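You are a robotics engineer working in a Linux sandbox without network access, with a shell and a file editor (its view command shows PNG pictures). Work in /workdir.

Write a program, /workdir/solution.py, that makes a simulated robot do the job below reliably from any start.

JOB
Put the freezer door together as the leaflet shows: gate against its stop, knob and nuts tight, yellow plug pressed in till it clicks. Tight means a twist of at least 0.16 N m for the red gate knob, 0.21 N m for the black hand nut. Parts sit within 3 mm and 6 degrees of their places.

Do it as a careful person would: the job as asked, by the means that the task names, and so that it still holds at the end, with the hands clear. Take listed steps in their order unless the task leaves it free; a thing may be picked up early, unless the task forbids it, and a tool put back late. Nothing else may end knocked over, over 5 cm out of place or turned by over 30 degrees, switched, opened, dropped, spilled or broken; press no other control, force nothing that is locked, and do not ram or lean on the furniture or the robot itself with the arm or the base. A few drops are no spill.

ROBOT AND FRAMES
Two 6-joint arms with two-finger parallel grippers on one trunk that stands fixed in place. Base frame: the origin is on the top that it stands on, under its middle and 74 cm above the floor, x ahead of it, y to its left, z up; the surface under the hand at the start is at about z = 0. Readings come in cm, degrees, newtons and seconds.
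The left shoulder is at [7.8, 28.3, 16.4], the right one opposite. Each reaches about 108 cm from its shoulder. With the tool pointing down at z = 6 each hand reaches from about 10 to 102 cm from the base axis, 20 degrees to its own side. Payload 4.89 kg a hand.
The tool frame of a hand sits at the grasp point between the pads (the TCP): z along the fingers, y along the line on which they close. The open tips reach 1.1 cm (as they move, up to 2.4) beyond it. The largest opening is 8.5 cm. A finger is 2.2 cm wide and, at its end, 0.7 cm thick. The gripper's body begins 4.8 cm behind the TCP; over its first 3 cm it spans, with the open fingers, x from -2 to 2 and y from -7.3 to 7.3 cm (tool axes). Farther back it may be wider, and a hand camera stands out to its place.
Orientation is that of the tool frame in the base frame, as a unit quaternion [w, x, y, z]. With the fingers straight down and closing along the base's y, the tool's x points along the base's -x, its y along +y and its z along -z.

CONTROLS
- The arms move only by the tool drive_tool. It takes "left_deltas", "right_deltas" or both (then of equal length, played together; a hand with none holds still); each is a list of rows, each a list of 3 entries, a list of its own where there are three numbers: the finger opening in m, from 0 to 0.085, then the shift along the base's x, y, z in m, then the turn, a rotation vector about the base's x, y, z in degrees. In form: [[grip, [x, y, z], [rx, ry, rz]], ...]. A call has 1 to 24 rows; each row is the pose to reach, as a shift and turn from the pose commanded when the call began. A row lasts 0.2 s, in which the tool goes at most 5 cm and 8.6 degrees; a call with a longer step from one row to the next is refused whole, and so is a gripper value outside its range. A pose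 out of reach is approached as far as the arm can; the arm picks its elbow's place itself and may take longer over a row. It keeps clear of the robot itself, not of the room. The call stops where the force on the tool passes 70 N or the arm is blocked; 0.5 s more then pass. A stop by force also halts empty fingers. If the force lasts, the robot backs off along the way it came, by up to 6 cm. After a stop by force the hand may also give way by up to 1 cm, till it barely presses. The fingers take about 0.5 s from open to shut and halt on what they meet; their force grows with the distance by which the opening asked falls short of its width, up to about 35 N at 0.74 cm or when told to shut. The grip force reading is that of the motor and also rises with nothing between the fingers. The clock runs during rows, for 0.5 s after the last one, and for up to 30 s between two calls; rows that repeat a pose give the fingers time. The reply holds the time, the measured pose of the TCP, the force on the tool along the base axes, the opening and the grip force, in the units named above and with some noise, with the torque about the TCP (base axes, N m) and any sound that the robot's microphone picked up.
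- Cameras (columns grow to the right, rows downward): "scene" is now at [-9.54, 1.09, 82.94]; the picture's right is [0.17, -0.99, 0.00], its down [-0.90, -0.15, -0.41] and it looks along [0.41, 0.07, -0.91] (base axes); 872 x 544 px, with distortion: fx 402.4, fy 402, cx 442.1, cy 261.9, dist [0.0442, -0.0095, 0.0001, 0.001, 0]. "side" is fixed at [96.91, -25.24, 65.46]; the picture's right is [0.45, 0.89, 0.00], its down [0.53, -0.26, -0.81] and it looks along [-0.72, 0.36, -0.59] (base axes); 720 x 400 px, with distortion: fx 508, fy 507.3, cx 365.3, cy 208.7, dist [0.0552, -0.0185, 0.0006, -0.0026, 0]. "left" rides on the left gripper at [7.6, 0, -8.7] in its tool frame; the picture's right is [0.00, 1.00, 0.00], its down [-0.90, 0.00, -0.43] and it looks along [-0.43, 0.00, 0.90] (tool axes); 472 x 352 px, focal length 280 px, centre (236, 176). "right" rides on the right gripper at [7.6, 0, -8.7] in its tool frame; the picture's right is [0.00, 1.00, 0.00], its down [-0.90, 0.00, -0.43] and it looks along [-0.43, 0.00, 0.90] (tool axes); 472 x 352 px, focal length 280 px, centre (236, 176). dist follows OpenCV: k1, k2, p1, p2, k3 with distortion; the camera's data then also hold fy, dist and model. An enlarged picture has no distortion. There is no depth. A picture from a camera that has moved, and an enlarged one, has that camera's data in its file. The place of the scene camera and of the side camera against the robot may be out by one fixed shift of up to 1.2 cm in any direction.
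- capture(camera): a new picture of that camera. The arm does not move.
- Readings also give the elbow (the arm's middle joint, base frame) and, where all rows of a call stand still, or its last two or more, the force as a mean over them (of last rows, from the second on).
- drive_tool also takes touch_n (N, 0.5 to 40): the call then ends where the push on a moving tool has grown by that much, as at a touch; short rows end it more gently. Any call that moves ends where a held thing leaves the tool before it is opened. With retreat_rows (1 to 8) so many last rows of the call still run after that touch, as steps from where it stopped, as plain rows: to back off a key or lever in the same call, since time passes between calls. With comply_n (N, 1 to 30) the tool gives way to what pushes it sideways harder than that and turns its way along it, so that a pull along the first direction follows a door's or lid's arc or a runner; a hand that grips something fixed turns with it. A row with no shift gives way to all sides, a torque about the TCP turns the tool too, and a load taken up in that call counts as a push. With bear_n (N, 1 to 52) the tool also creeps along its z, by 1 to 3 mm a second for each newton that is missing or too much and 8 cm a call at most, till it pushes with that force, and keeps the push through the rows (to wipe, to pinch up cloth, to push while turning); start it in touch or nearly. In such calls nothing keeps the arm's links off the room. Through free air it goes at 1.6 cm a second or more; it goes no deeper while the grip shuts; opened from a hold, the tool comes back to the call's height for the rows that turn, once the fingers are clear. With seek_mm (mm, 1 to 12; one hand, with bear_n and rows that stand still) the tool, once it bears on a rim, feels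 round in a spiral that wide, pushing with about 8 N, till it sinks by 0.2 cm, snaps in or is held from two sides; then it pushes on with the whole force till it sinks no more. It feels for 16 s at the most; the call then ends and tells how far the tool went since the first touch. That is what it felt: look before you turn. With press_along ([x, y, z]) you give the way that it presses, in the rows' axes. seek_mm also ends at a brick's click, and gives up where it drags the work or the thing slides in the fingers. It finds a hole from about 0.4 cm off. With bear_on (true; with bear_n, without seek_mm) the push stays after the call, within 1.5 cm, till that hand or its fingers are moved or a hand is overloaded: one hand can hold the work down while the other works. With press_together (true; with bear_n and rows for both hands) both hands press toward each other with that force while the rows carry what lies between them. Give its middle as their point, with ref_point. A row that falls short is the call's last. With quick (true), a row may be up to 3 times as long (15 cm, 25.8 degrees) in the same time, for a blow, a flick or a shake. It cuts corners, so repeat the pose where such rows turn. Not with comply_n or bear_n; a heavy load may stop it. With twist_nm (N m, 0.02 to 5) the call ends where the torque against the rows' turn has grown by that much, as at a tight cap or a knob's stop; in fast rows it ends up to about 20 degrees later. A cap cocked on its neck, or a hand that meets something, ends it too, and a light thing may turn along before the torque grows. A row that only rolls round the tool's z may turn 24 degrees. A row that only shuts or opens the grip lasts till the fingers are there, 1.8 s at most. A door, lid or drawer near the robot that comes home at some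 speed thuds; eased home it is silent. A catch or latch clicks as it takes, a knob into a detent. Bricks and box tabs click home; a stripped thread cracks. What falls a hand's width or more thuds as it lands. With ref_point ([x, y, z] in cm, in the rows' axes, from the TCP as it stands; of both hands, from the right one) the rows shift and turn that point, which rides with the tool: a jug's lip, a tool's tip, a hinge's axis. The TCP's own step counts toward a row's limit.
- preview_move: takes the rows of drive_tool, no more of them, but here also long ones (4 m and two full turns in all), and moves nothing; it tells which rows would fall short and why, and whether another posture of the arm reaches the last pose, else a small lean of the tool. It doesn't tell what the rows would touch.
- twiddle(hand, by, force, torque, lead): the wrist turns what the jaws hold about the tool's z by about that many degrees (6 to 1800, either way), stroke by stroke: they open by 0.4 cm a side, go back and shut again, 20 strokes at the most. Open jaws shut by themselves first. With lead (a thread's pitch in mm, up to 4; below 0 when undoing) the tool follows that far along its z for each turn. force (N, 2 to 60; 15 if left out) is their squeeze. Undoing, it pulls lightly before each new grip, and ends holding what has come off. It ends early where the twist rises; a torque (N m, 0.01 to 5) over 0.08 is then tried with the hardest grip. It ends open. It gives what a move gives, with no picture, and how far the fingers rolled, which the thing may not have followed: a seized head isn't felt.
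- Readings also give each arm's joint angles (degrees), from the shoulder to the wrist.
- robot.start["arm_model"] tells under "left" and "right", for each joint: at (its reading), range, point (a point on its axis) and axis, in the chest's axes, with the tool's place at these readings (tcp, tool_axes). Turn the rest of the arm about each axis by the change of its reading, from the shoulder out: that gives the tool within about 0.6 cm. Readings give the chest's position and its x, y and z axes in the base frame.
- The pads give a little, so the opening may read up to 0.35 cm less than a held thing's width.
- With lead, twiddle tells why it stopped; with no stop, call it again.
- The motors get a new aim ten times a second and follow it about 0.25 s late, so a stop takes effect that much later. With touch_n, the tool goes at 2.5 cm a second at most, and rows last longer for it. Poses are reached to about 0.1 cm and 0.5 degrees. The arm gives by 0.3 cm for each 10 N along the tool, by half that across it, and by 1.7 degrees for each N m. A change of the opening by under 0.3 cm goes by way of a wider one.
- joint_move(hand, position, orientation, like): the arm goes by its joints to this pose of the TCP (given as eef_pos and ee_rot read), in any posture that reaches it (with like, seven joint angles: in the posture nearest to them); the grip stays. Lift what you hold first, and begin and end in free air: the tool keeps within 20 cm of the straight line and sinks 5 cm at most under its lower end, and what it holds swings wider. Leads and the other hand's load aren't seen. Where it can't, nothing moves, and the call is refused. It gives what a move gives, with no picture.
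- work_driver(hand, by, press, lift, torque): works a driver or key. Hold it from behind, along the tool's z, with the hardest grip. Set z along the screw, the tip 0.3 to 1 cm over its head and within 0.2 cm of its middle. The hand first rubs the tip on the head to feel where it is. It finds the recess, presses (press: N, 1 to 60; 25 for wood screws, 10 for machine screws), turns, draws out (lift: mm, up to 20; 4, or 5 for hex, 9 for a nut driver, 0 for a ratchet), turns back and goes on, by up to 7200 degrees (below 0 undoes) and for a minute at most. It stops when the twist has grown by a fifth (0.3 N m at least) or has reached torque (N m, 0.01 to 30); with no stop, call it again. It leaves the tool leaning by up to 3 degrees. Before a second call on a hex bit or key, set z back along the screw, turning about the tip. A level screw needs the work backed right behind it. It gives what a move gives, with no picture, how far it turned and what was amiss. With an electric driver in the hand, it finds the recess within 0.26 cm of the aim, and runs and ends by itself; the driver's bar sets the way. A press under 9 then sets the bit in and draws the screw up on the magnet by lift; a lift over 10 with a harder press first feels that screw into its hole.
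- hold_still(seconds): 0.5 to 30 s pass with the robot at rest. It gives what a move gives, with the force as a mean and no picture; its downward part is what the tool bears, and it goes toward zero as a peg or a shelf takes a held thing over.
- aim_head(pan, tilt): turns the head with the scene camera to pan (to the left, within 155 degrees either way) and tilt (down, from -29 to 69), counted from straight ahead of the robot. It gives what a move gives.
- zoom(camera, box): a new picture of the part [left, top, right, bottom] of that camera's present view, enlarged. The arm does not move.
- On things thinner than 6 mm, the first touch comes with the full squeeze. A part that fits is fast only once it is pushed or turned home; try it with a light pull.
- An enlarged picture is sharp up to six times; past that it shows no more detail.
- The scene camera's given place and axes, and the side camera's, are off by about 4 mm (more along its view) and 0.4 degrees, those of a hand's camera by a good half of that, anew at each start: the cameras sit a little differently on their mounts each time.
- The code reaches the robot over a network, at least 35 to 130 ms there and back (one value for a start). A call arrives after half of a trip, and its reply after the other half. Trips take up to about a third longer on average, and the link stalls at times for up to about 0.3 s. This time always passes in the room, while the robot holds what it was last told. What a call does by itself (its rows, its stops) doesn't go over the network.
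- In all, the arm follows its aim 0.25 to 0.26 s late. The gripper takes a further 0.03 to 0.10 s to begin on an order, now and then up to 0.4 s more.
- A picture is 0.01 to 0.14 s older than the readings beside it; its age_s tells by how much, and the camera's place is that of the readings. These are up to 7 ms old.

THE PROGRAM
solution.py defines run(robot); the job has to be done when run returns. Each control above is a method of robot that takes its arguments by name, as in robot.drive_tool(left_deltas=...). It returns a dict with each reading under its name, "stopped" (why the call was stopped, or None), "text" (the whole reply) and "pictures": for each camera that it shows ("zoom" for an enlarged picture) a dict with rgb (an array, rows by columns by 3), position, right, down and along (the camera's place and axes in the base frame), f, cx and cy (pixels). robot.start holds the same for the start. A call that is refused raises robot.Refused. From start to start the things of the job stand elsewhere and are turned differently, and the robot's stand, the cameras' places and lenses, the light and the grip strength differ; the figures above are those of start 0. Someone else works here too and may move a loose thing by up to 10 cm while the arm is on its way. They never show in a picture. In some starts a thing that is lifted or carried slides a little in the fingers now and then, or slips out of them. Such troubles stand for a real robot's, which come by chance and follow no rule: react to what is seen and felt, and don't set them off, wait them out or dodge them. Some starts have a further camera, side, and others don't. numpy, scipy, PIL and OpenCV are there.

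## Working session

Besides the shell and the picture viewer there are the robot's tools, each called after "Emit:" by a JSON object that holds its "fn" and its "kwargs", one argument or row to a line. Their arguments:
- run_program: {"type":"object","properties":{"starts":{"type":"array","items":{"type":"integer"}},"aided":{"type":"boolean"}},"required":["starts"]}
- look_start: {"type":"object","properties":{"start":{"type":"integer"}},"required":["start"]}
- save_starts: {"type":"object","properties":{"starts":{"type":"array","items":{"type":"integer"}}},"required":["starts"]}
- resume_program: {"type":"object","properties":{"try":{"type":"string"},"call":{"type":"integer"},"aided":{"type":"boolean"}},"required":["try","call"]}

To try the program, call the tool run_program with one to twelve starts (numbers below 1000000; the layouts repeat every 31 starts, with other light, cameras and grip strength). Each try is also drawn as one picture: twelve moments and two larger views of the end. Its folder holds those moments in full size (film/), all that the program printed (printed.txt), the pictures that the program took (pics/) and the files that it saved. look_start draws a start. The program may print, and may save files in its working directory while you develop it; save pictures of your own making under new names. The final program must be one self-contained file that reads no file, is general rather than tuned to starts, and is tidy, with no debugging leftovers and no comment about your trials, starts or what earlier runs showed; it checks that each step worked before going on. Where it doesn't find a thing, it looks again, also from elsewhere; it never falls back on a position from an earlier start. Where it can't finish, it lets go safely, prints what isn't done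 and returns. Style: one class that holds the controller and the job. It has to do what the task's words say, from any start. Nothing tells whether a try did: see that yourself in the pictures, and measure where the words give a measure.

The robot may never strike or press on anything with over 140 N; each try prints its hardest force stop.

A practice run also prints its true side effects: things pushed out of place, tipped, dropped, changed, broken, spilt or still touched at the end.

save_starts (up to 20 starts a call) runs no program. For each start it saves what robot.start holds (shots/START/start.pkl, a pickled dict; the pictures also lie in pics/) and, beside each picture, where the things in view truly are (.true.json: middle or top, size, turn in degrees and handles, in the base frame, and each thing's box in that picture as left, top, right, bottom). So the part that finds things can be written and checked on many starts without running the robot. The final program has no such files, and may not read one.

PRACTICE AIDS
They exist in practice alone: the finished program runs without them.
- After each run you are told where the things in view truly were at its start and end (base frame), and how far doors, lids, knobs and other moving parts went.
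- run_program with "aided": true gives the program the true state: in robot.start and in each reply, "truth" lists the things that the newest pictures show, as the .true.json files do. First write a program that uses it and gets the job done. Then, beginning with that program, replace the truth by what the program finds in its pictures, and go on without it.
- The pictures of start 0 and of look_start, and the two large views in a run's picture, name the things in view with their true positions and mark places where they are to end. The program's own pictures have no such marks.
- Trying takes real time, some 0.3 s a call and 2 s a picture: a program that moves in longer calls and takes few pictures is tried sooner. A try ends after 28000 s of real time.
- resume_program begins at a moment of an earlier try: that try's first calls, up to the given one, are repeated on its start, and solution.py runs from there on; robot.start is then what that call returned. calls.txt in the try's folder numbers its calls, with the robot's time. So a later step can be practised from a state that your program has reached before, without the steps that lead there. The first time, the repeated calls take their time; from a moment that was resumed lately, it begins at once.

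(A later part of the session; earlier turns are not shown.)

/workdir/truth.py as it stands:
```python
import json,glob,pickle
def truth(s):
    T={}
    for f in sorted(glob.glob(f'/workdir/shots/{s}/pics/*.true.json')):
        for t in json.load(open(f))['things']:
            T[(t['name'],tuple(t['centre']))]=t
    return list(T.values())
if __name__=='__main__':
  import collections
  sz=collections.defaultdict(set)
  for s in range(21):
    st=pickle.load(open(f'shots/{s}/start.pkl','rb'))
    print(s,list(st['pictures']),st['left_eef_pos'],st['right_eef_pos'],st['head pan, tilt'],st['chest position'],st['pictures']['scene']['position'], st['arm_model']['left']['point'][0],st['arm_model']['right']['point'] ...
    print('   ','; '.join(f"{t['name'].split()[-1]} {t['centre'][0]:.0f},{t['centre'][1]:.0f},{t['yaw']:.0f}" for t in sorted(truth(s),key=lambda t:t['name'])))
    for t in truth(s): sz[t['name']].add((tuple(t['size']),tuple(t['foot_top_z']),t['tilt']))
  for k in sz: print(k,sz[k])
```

View /tmp/m.png

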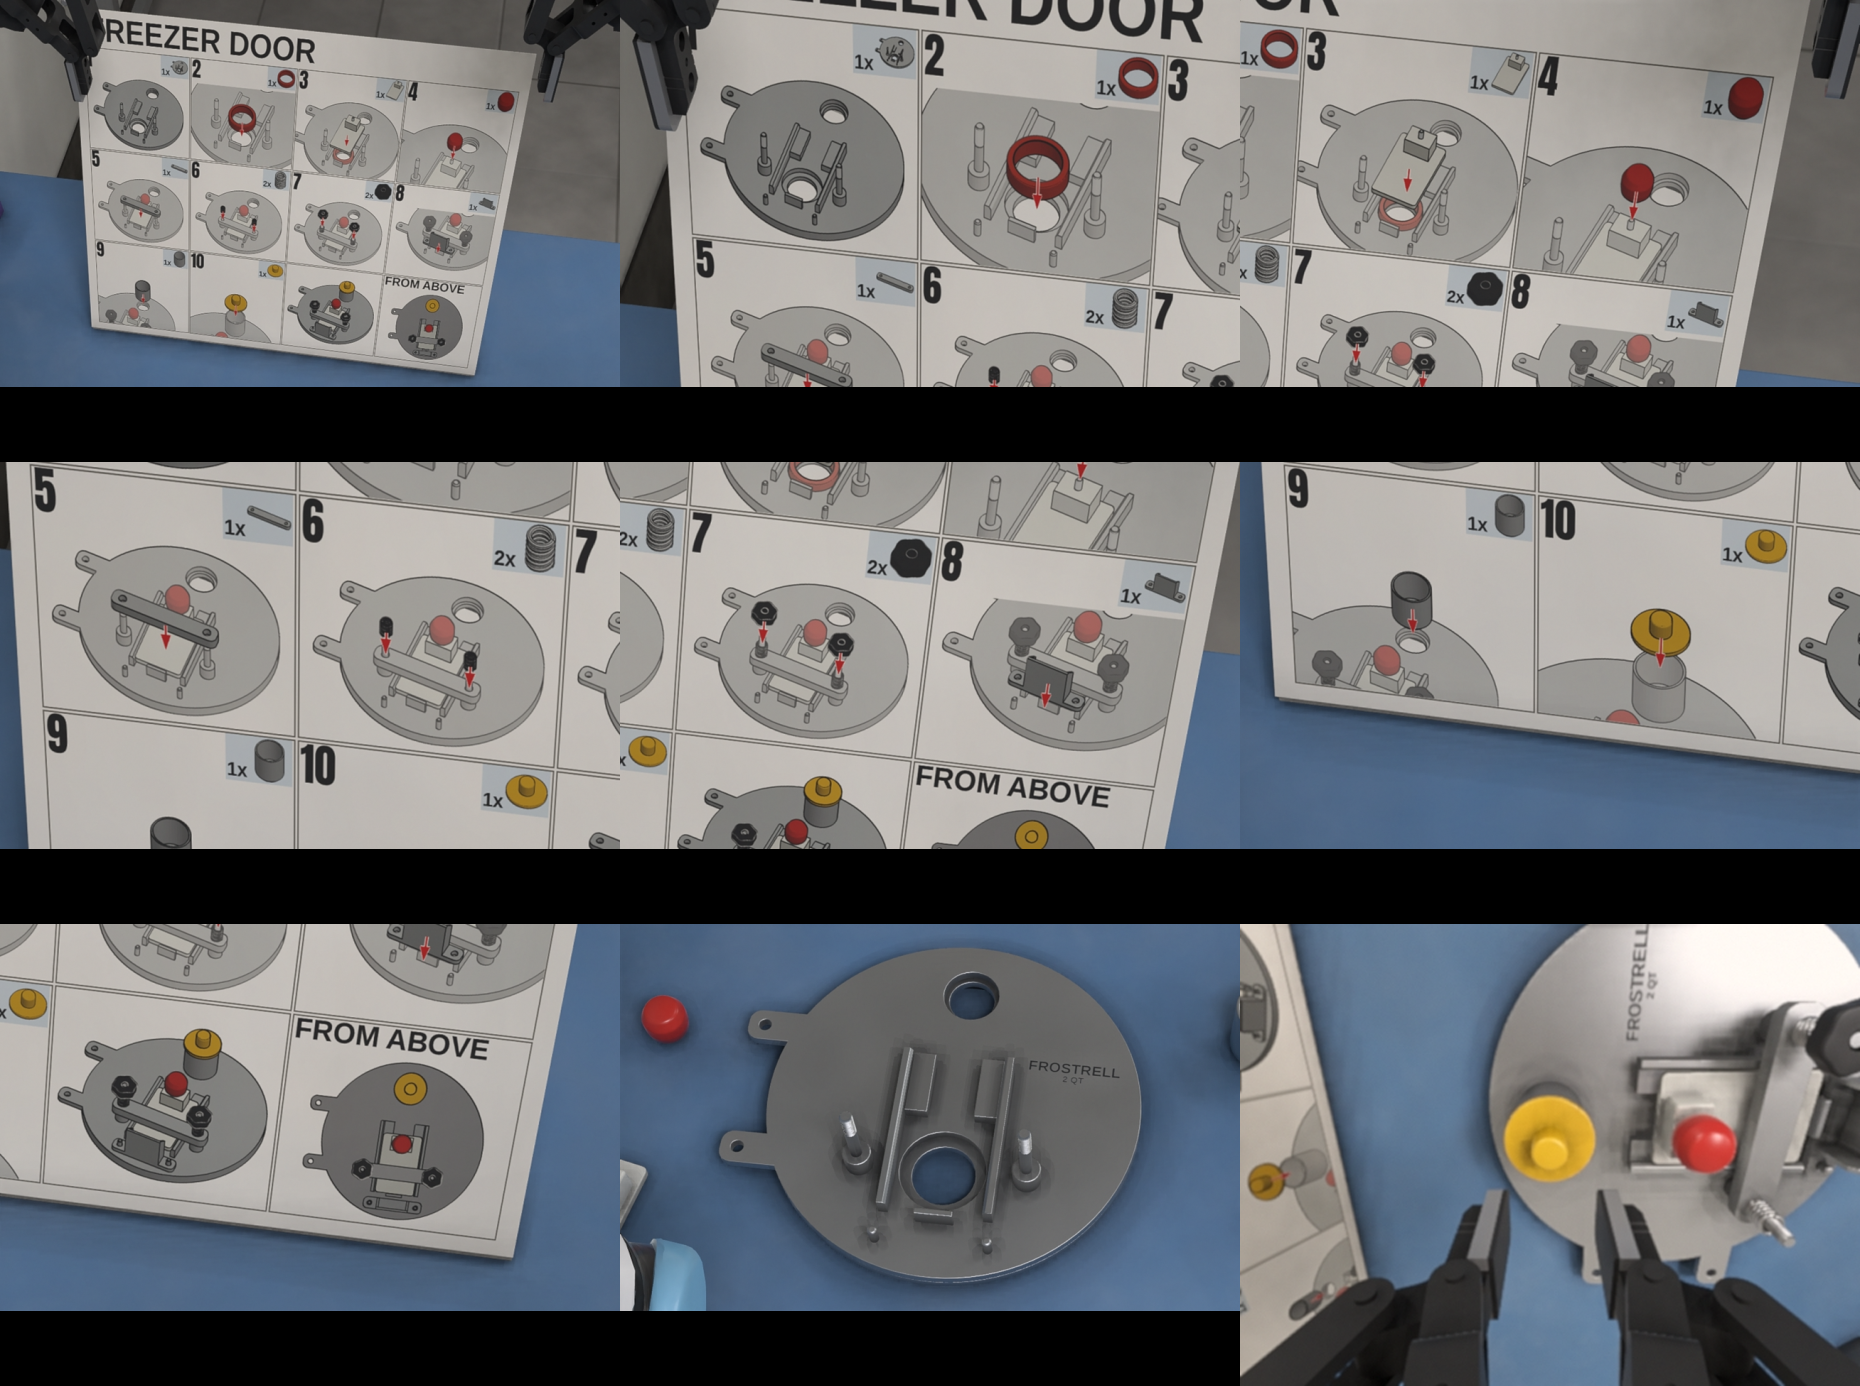

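```bash
cd /workdir && for r in 013 017 019 020; do echo "=== $r"; awk '/^def run/{f=1} f' runs/${r}_start0/solution.py | head -50; done 2>&1 | cut -c1-220; python3 -c "
from truth import truth
for s in range(21):
    T=truth(s); print(s,[(t['name'].split()[-1],t['centre'][:2],t['yaw']) for t in T if t['name'].split()[-1] in('carton','leaflet','plate')], 'maxx',max(t['centre'][0] for t in T if t['name'].split()[-1] not in('carton','leaflet')))
"
```

```text
=== 013
def run(robot):
    d = dev(robot); h = 'right'
    z, rel = pick(d, h, 'gate', (23, 38), (0, 3.2), [90, -90], 4.6, .85, 3.2)
    put(d, h, (0, 0), PY + rel, z, 2.6, 3.6, 'gate')
    d.shift(h, about_z(PY) @ [0, -1, 0], step=.1, touch_n=6); d.tr('gate')
    d.grip(h, 4.4); d.shift(h, 9 * UP); d.tr('gate'); d.snap(h, onp(0, -3, 3), 7, 'gate_done')
    z, rel = pick(d, h, 'knob', (35.5, 34.7), (0, 0), np.arange(12) * 30, 4.4, .6, 2.9)
    put(d, h, (0, -.3), PY + 180, z, 5.2, 6.8, 'knob', seek=False)
    d.save()
=== 017
def run(robot):
    d = dev(robot); h = 'right'
    d.shift(h, 10 * UP); d.rest(h); h = 'left'
    z, rel = pick(d, h, 'bar', (12.8, -28.2), (0, 0), [0, 180], 3.8, .45, 2.2)
    y = bestyaw(d, h, onp(0, -4.8, 10), [PY, PY + 180]); R = down(y); g = onp(0, -4.8, 0)
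    d.goto(h, g + (z + 10.5) * UP, R)
    d.snap(h, onp(0, -4.8, 9), 9, 'bar_over')
    for off in ([0, 0], [.1, 0], [.2, 0], [0, .1], [0, .2], [0, -.15], [-.15, 0], [.3, .2]):
        q = onp(off[0], -4.8 + off[1], 0)
        d.show = False
        d.move(h, q + (z + 8.4) * UP, R, hold=1)
        d.move(h, q + (z + 7.2) * UP, R, step=.2, touch_n=4); print(off, (about_z(-PY) @ (d.pose(h)[0] - g - z * UP)).round(2), '%.1f' % (yawof(d, h) - y), d.force(h))
    d.show = True
    d.stay(h, 3, bear_n=8, seek_mm=5); print((about_z(-PY) @ (d.pose(h)[0] - g - z * UP)).round(2)); d.tr('bar')
    d.snap(h, onp(0, -4.8, 7), 9, 'bar_seek')
    d.save()
=== 019
def run(robot):
    d = dev(robot); h = 'left'; z = 2.76; t0 = time.time()
    d.stay(h, 3, bear_n=6, seek_mm=4); print('bottom', d.pose(h)[0][2] - z); d.tr('nut')
    print(d.present(h), d.state['left_joint angles'], time.time() - t0)
    roll = d.present(h)[3]
    def turn(a, g, **k):
        n = int(np.ceil(abs(a) / 23.5)); return [[g / 100, [0, 0, 0], [0, 0, a * (i + 1) / n]] for i in range(n)]
    d.call('drive_tool', left_deltas=turn(-145 - roll, 0), twist_nm=.2); d.stay(h); 
    for i in range(8):
        d.show = False
        d.call('drive_tool', left_deltas=[[.04, [0, 0, 0], [0, 0, 0]]] + turn(290, 4) + [[.04, [0, 0, 0], [0, 0, 290]]] + [[0, [0, 0, 0], [0, 0, 290]]])
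        d.show = True
        d.call('drive_tool', left_deltas=turn(-290, 0), twist_nm=.2)
        if i % 4 == 3: d.tr('nut'); print(time.time() - t0)
    d.save()
=== 020
def run(robot):
    global PL, PY
    d = dev(robot); h = 'left'; t0 = time.time(); PL = PL + [-.08, .02, 0]; PY -= .4
    d.show = False; y0 = yawof(d, h)
    for i in range(10):
        r = d.call('drive_tool', left_deltas=[[0, [0, 0, 0], [0, 0, -2]]] * 2)
        extra = [l for l in r['text'].split('\n') if l and not l.startswith(('left_', 'right_', 'chest', 'head pan', 'time_s')) and 'joints allow' not in l]
        print('%.1f' % (y0 - yawof(d, h)), r['left_moment'][2], d.width(h), extra, end='; ')
    d.tr('nut'); d.grip(h, 4.2); d.shift(h, 8 * UP)
    d.rest(h); h = 'right'
    z, rel = pick(d, h, 'chute', (38.2, 42.6), (0, -.75), [0, 180], 2.0, 2.2, .3)
    d.show = True; print('width', d.width(h), z, rel)
    put(d, h, (0, -9.8 - .75), PY + rel, z, 1.7, 3.6, 'chute', touch=4)
    d.grip(h, 1.6); d.shift(h, 8 * UP); d.tr('chute'); d.show = False
    z, rel = pick(d, h, 'neck', (40.5, -4.5), (0, 0), np.arange(12) * 30, 6, 1.8, 4.3)
    d.show = True; print('width', d.width(h), z, rel)
    put(d, h, (0, 8.19), PY + 180, z, 1.07, 2.3, 'neck', touch=5)
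    d.stay(h, 6, bear_n=25); print(d.pose(h)[0][2] - z); d.tr('neck')
    d.grip(h, 5.4); d.shift(h, 8 * UP); d.show = False
    z, rel = pick(d, h, 'plug', (44.4, -17.2), (0, 0), np.arange(12) * 30, 3.4, 1.25, 1.8)
    d.show = True; print('width', d.width(h), z, rel)
    put(d, h, (0, 8.19), PY + 180, z, 5.2, 6.5, 'plug', touch=5, seek=False)
    d.save(); print(time.time() - t0)
0 [('plate', [32.1, 15.8], -87.0), ('leaflet', [64.5, 14.0], -90.0), ('carton', [68.0, 61.0], -95.0)] maxx 44.4
1 [('plate', [30.5, -2.2], -89.0), ('leaflet', [63.1, -2.5], -90.0), ('carton', [68.0, 46.0], -95.0)] maxx 50.2
2 [('plate', [29.5, 3.6], -2.0)] maxx 36.6
3 [('plate', [29.6, -6.1], -95.0), ('leaflet', [57.7, -15.0], -93.0)] maxx 42.0
4 [('plate', [24.4, 2.1], 179.0), ('leaflet', [62.3, 4.7], -95.0)] maxx 45.2
5 [('plate', [30.5, -0.7], 9.0), ('leaflet', [62.3, -11.4], -90.0)] maxx 50.9
6 [('plate', [34.3, -4.0], -86.0), ('leaflet', [63.8, -3.4], -85.0), ('carton', [68.0, 46.0], -95.0)] maxx 46.4
7 [('plate', [30.6, 4.5], -89.0), ('leaflet', [61.8, 3.0], -99.0), ('carton', [68.0, 51.0], -95.0)] maxx 45.7
8 [('plate', [29.2, 1.4], -91.0), ('leaflet', [61.9, -9.4], -83.0)] maxx 49.2
9 [('plate', [30.0, -4.8], -90.0), ('leaflet', [63.5, -6.5], -90.0)] maxx 46.9
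10 [('plate', [37.4, 4.9], 83.0), ('leaflet', [65.1, 1.5], -88.0)] maxx 47.0
11 [('plate', [26.2, -5.8], 180.0), ('leaflet', [62.7, -9.9], -85.0)] maxx 44.6
12 [('plate', [28.8, -5.9], -90.0), ('leaflet', [58.1, -4.1], -85.0)] maxx 40.4
13 [('plate', [28.2, -5.3], 93.0), ('leaflet', [57.9, 1.4], -83.0), ('carton', [63.0, 41.0], -95.0)] maxx 47.7
14 [('plate', [33.1, -6.0], -85.0), ('leaflet', [64.0, -18.2], -90.0)] maxx 44.1
15 [('plate', [30.0, 5.2], -90.0), ('leaflet', [62.5, 0.3], -88.0), ('carton', [68.0, 51.0], -95.0)] maxx 46.2
16 [('plate', [28.6, 11.3], -97.0), ('carton', [68.0, 56.0], -95.0), ('leaflet', [59.9, 15.8], -89.0)] maxx 48.9
17 [('plate', [25.5, 3.3], -93.0), ('leaflet', [62.9, 12.0], -95.0)] maxx 46.4
18 [('plate', [25.0, -3.6], -90.0), ('leaflet', [55.5, -7.8], -99.0), ('carton', [63.0, 46.0], -95.0)] maxx 40.1
19 [('plate', [25.0, 5.2], -90.0), ('leaflet', [58.2, 11.0], -84.0), ('carton', [63.0, 51.0], -95.0)] maxx 36.3
20 [('plate', [29.3, 0.1], -92.0), ('leaflet', [62.8, -6.5], -91.0)] maxx 49.6
```

```bash
cd /workdir && awk '/^def run/{f=1} f' runs/023_start0/solution.py; tail -30 runs/020_start0/printed.txt | cut -c1-260; tail -12 runs/019_start0/printed.txt | cut -c1-260; tail -12 runs/021_start0/printed.txt | cut -c1-260
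```

```text
def run(robot):
    d = Dev(robot); d.believe()
    if d.leaflet is None: d.leaflet = frame([-7, 14, 0], about_z(172.))
    for h in HANDS: d.park(h)
    d.tag = 'parked'; d.scene_picture(); d.believe(); print('parked', time.time() - d.t0, d.state['time_s'], len(d.loose))
    for h in HANDS:
        d.tag = 'plate'
        base = postures_of(h, frame(d.plate[:3, 3] + 17 * UP, tool_axes(0.))[None])[0]
        for roll, up in ((-120, 0), (-40, 8), (40, 0), (120, 8)):
            p = base + [0, 0, up, roll - base[3], 0, 0]
            try: d.travel(h, tool_poses(h, p[None])[0]); d.hand_picture(h)
            except RuntimeError as e: print(h, roll, e)
        for part in d.loose:
            K = PARTS[part.kind]
            w = next(d.grasps(part, K.holds), None) or next(d.grasps(part, K.holds + K.shifts, (0, 20, -20, 35, -35, 45, -45)), None)
            if w is None: print('no grasp', part.kind)
            if w is None or w.hand != h: continue
            d.opening[h] = w.hold.opening; d.tag = part.kind; tool = part.pose @ inv(w.grip)
            try:
                d.travel(h, d.above(tool), [tool]); d.hand_picture(h, place(part.pose, SHAPES[part.kind].middle), SHAPES[part.kind].radius + 4)
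            except RuntimeError as e: print(h, part.kind, part.pose[:2, 3], e)
        d.park(h)
    print('end', time.time() - d.t0, d.state['time_s'])
width 0.27 4.56 0.0
drive r  t476 [21.38, 14.03, 8.15] yaw-87.6 [ 0.  -0.2] F [-0.5, -0.6, -1.8] M [-0.04, 0.0, 0.0] w 0.27 30.4 
drive r {'touch_n': 4} t478 [21.59, 14.09, 7.69] yaw-87.6 [ 0.  -0.2] F [0.0, -0.1, -0.7] M [0.03, 0.03, 0.02] w 0.27 30.4 stopped in row 4: the force on the tool changed by as much as was asked
chute bottom 3.13
   TRUTH chute [ 0.21 -9.79  5.6 ] yaw 0 tilt 0 [3.1, 8.1]
drive r {'bear_n': 8, 'seek_mm': 4} t482 [21.57, 14.26, 6.27] yaw-87.7 [0.2 0.1] F [0.7, 0.4, 1.3] M [0.04, -0.01, -0.01] w 0.27 30.1 the right tool went since the first touch: [-0.04, 0.14, -1.4] | stopped in row 3: it sank and bears again, or is held from tw
chute bottom 1.71
   TRUTH chute [ 0.01 -9.79  4.2 ] yaw 0 tilt 0 [1.7, 6.7]
drive r  t483 [21.57, 14.26, 6.27] yaw-87.7 [0.2 0.1] F [-0.1, -0.4, 1.2] M [0.01, -0.02, 0.01] w 1.6 0.1 
drive r  t484 [21.34, 14.4, 14.42] yaw-87.7 [0.4 0.1] F [-0.5, -0.1, 0.7] M [0.03, 0.0, -0.01] w 1.6 0.1 
   TRUTH chute [ 0.01 -9.79  4.2 ] yaw 0 tilt 0 [1.7, 6.7]
width 4.24 4.1 330.0
drive r  t498 [40.37, 15.1, 6.37] yaw92.2 [ 0.2 -0.1] F [-0.5, -0.1, -2.3] M [-0.01, -0.03, 0.01] w 4.24 35.0 
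drive r {'touch_n': 5} t499 [40.37, 15.04, 5.77] yaw92.2 [ 0.2 -0.1] F [-0.6, 0.2, -0.3] M [0.01, -0.04, 0.01] w 4.24 34.9 stopped in row 6: the force on the tool changed by as much as was asked
neck bottom 1.67
   TRUTH neck [-0.11  8.34  4.1 ] yaw -150 tilt 1 [1.7, 6.6]
drive r {'bear_n': 8, 'seek_mm': 4} t504 [40.17, 14.91, 5.13] yaw92.8 [-0.   0.5] F [-0.3, 0.3, 0.9] M [0.01, -0.03, 0.03] w 4.24 34.4 the right tool went since the first touch: [-0.19, -0.13, -0.63] | stopped in row 3: it sank and bears again, or is held from
neck bottom 1.03
   TRUTH neck [0.08 8.13 3.5 ] yaw -149 tilt 0 [1.0, 5.9]
drive r {'bear_n': 25} t506 [40.24, 14.98, 4.97] yaw92.6 [0.2 0.3] F [-1.8, -2.8, 23.3] M [-0.11, 0.06, -0.05] w 4.24 33.7 
0.8700000000000001
   TRUTH neck [-0.02  8.13  3.5 ] yaw -148 tilt 0 [1.1, 5.9]
drive r  t508 [40.23, 14.97, 4.96] yaw92.6 [0.1 0.4] F [-0.1, 0.8, 0.5] M [0.02, 0.01, 0.03] w 5.35 0.0 
drive r  t509 [40.01, 14.89, 11.82] yaw92.6 [0.2 0.3] F [-0.3, -0.9, -1.0] M [-0.01, 0.02, 0.03] w 5.35 0.1 
width 1.77 3.61 60.0
drive r  t521 [40.28, 15.04, 10.25] yaw92.3 [0.1 0.2] F [0.7, 0.2, -0.6] M [-0.04, 0.01, 0.02] w 1.77 34.6 
drive r {'touch_n': 5} t523 [40.27, 15.19, 9.49] yaw92.3 [0.1 0.2] F [-0.4, 0.9, 1.4] M [-0.01, 0.01, 0.0] w 1.77 34.6 stopped in row 6: the force on the tool changed by as much as was asked
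plug bottom 5.88
   TRUTH plug [-0.21  8.24  7.2 ] yaw 121 tilt 0 [5.9, 8.6]
131.1448061466217
drive l {'twist_nm': 0.2} t404 [27.48, 9.13, 9.84] yaw178.1 [ 0.1 -0.1] F [4.6, 0.3, 0.2] M [-0.05, -0.02, 0.04] w 3.2 35.0 
drive l {'twist_nm': 0.2} t412 [27.46, 9.12, 9.82] yaw177.8 [-0.  -0.1] F [4.2, -3.0, 0.1] M [0.03, 0.0, 0.04] w 3.13 35.0 
   TRUTH nut [ 5.27 -4.93  7.6 ] yaw 157 tilt 0 [6.7, 8.5]
   TRUTH nut [36.4   0.83  0.9 ] yaw 157 tilt 0 [0.0, 1.8]
86.01988482475281
drive l {'twist_nm': 0.2} t420 [27.53, 9.11, 9.83] yaw177.8 [-0.  -0.3] F [7.7, 0.3, -0.4] M [0.0, -0.24, 0.02] w 3.15 35.2 
drive l {'twist_nm': 0.2} t428 [27.48, 9.14, 9.84] yaw177.9 [ 0.1 -0.2] F [4.3, 0.7, -0.3] M [-0.04, -0.01, 0.02] w 3.19 34.5 
drive l {'twist_nm': 0.2} t436 [27.41, 9.1, 9.84] yaw-149.0 [ 0.  -0.1] F [-2.5, 0.3, 1.8] M [-0.18, -0.04, -0.1] w 3.08 35.2 stopped in row 13: the torque grew by the amount asked
drive l {'twist_nm': 0.2} t441 [27.42, 9.17, 9.85] yaw135.1 [-0.4  0.2] F [-0.7, -0.6, 0.5] M [0.05, -0.06, 0.0] w 3.13 34.4 stopped in row 2: the torque grew by the amount asked
   TRUTH nut [ 5.27 -4.93  7.3 ] yaw 29 tilt 0 [6.4, 8.2]
   TRUTH nut [36.4   0.83  0.9 ] yaw 157 tilt 0 [0.0, 1.8]
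148.1970498561859
5.110000000000001 ['stopped', 'text', 'time_s', 'chest position', 'chest axes', 'head pan, tilt', 'truth', 'pictures']
   TRUTH plug [-0.02  8.13  6.6 ] yaw 121 tilt 0 [5.2, 7.9]
joints allow a turn about the tool's z of: [220.0, -130.0]
chest position: [-0.01, 0.01, 16.4]
chest axes: [[1.0, 0.0, 0.0005], [0.0, 1.0, 0.0002], [-0.0005, -0.0002, 1.0]]
head pan, tilt: [9.6, 65.5]
drive r {'touch_n': 6} t537 [40.24, 15.02, 8.72] yaw92.3 [-0.6 -0. ] F [-6.9, -7.2, 32.1] M [-0.14, 0.14, 0.03] w 1.75 34.7 
   TRUTH plug [-0.02  8.13  6.6 ] yaw 121 tilt 0 [5.2, 7.9]
   TRUTH neck [-0.02  8.13  3.5 ] yaw -147 tilt 0 [1.1, 5.9]
drive r  t539 [40.24, 15.02, 8.72] yaw92.3 [-0.7  0.1] F [0.0, -0.8, 0.3] M [-0.01, 0.0, -0.01] w 3.03 0.1 
drive r  t540 [40.14, 14.88, 15.37] yaw92.2 [-0.7  0.1] F [1.2, 0.3, 0.1] M [0.0, -0.04, 0.0] w 3.03 0.0 
69.44091176986694
```

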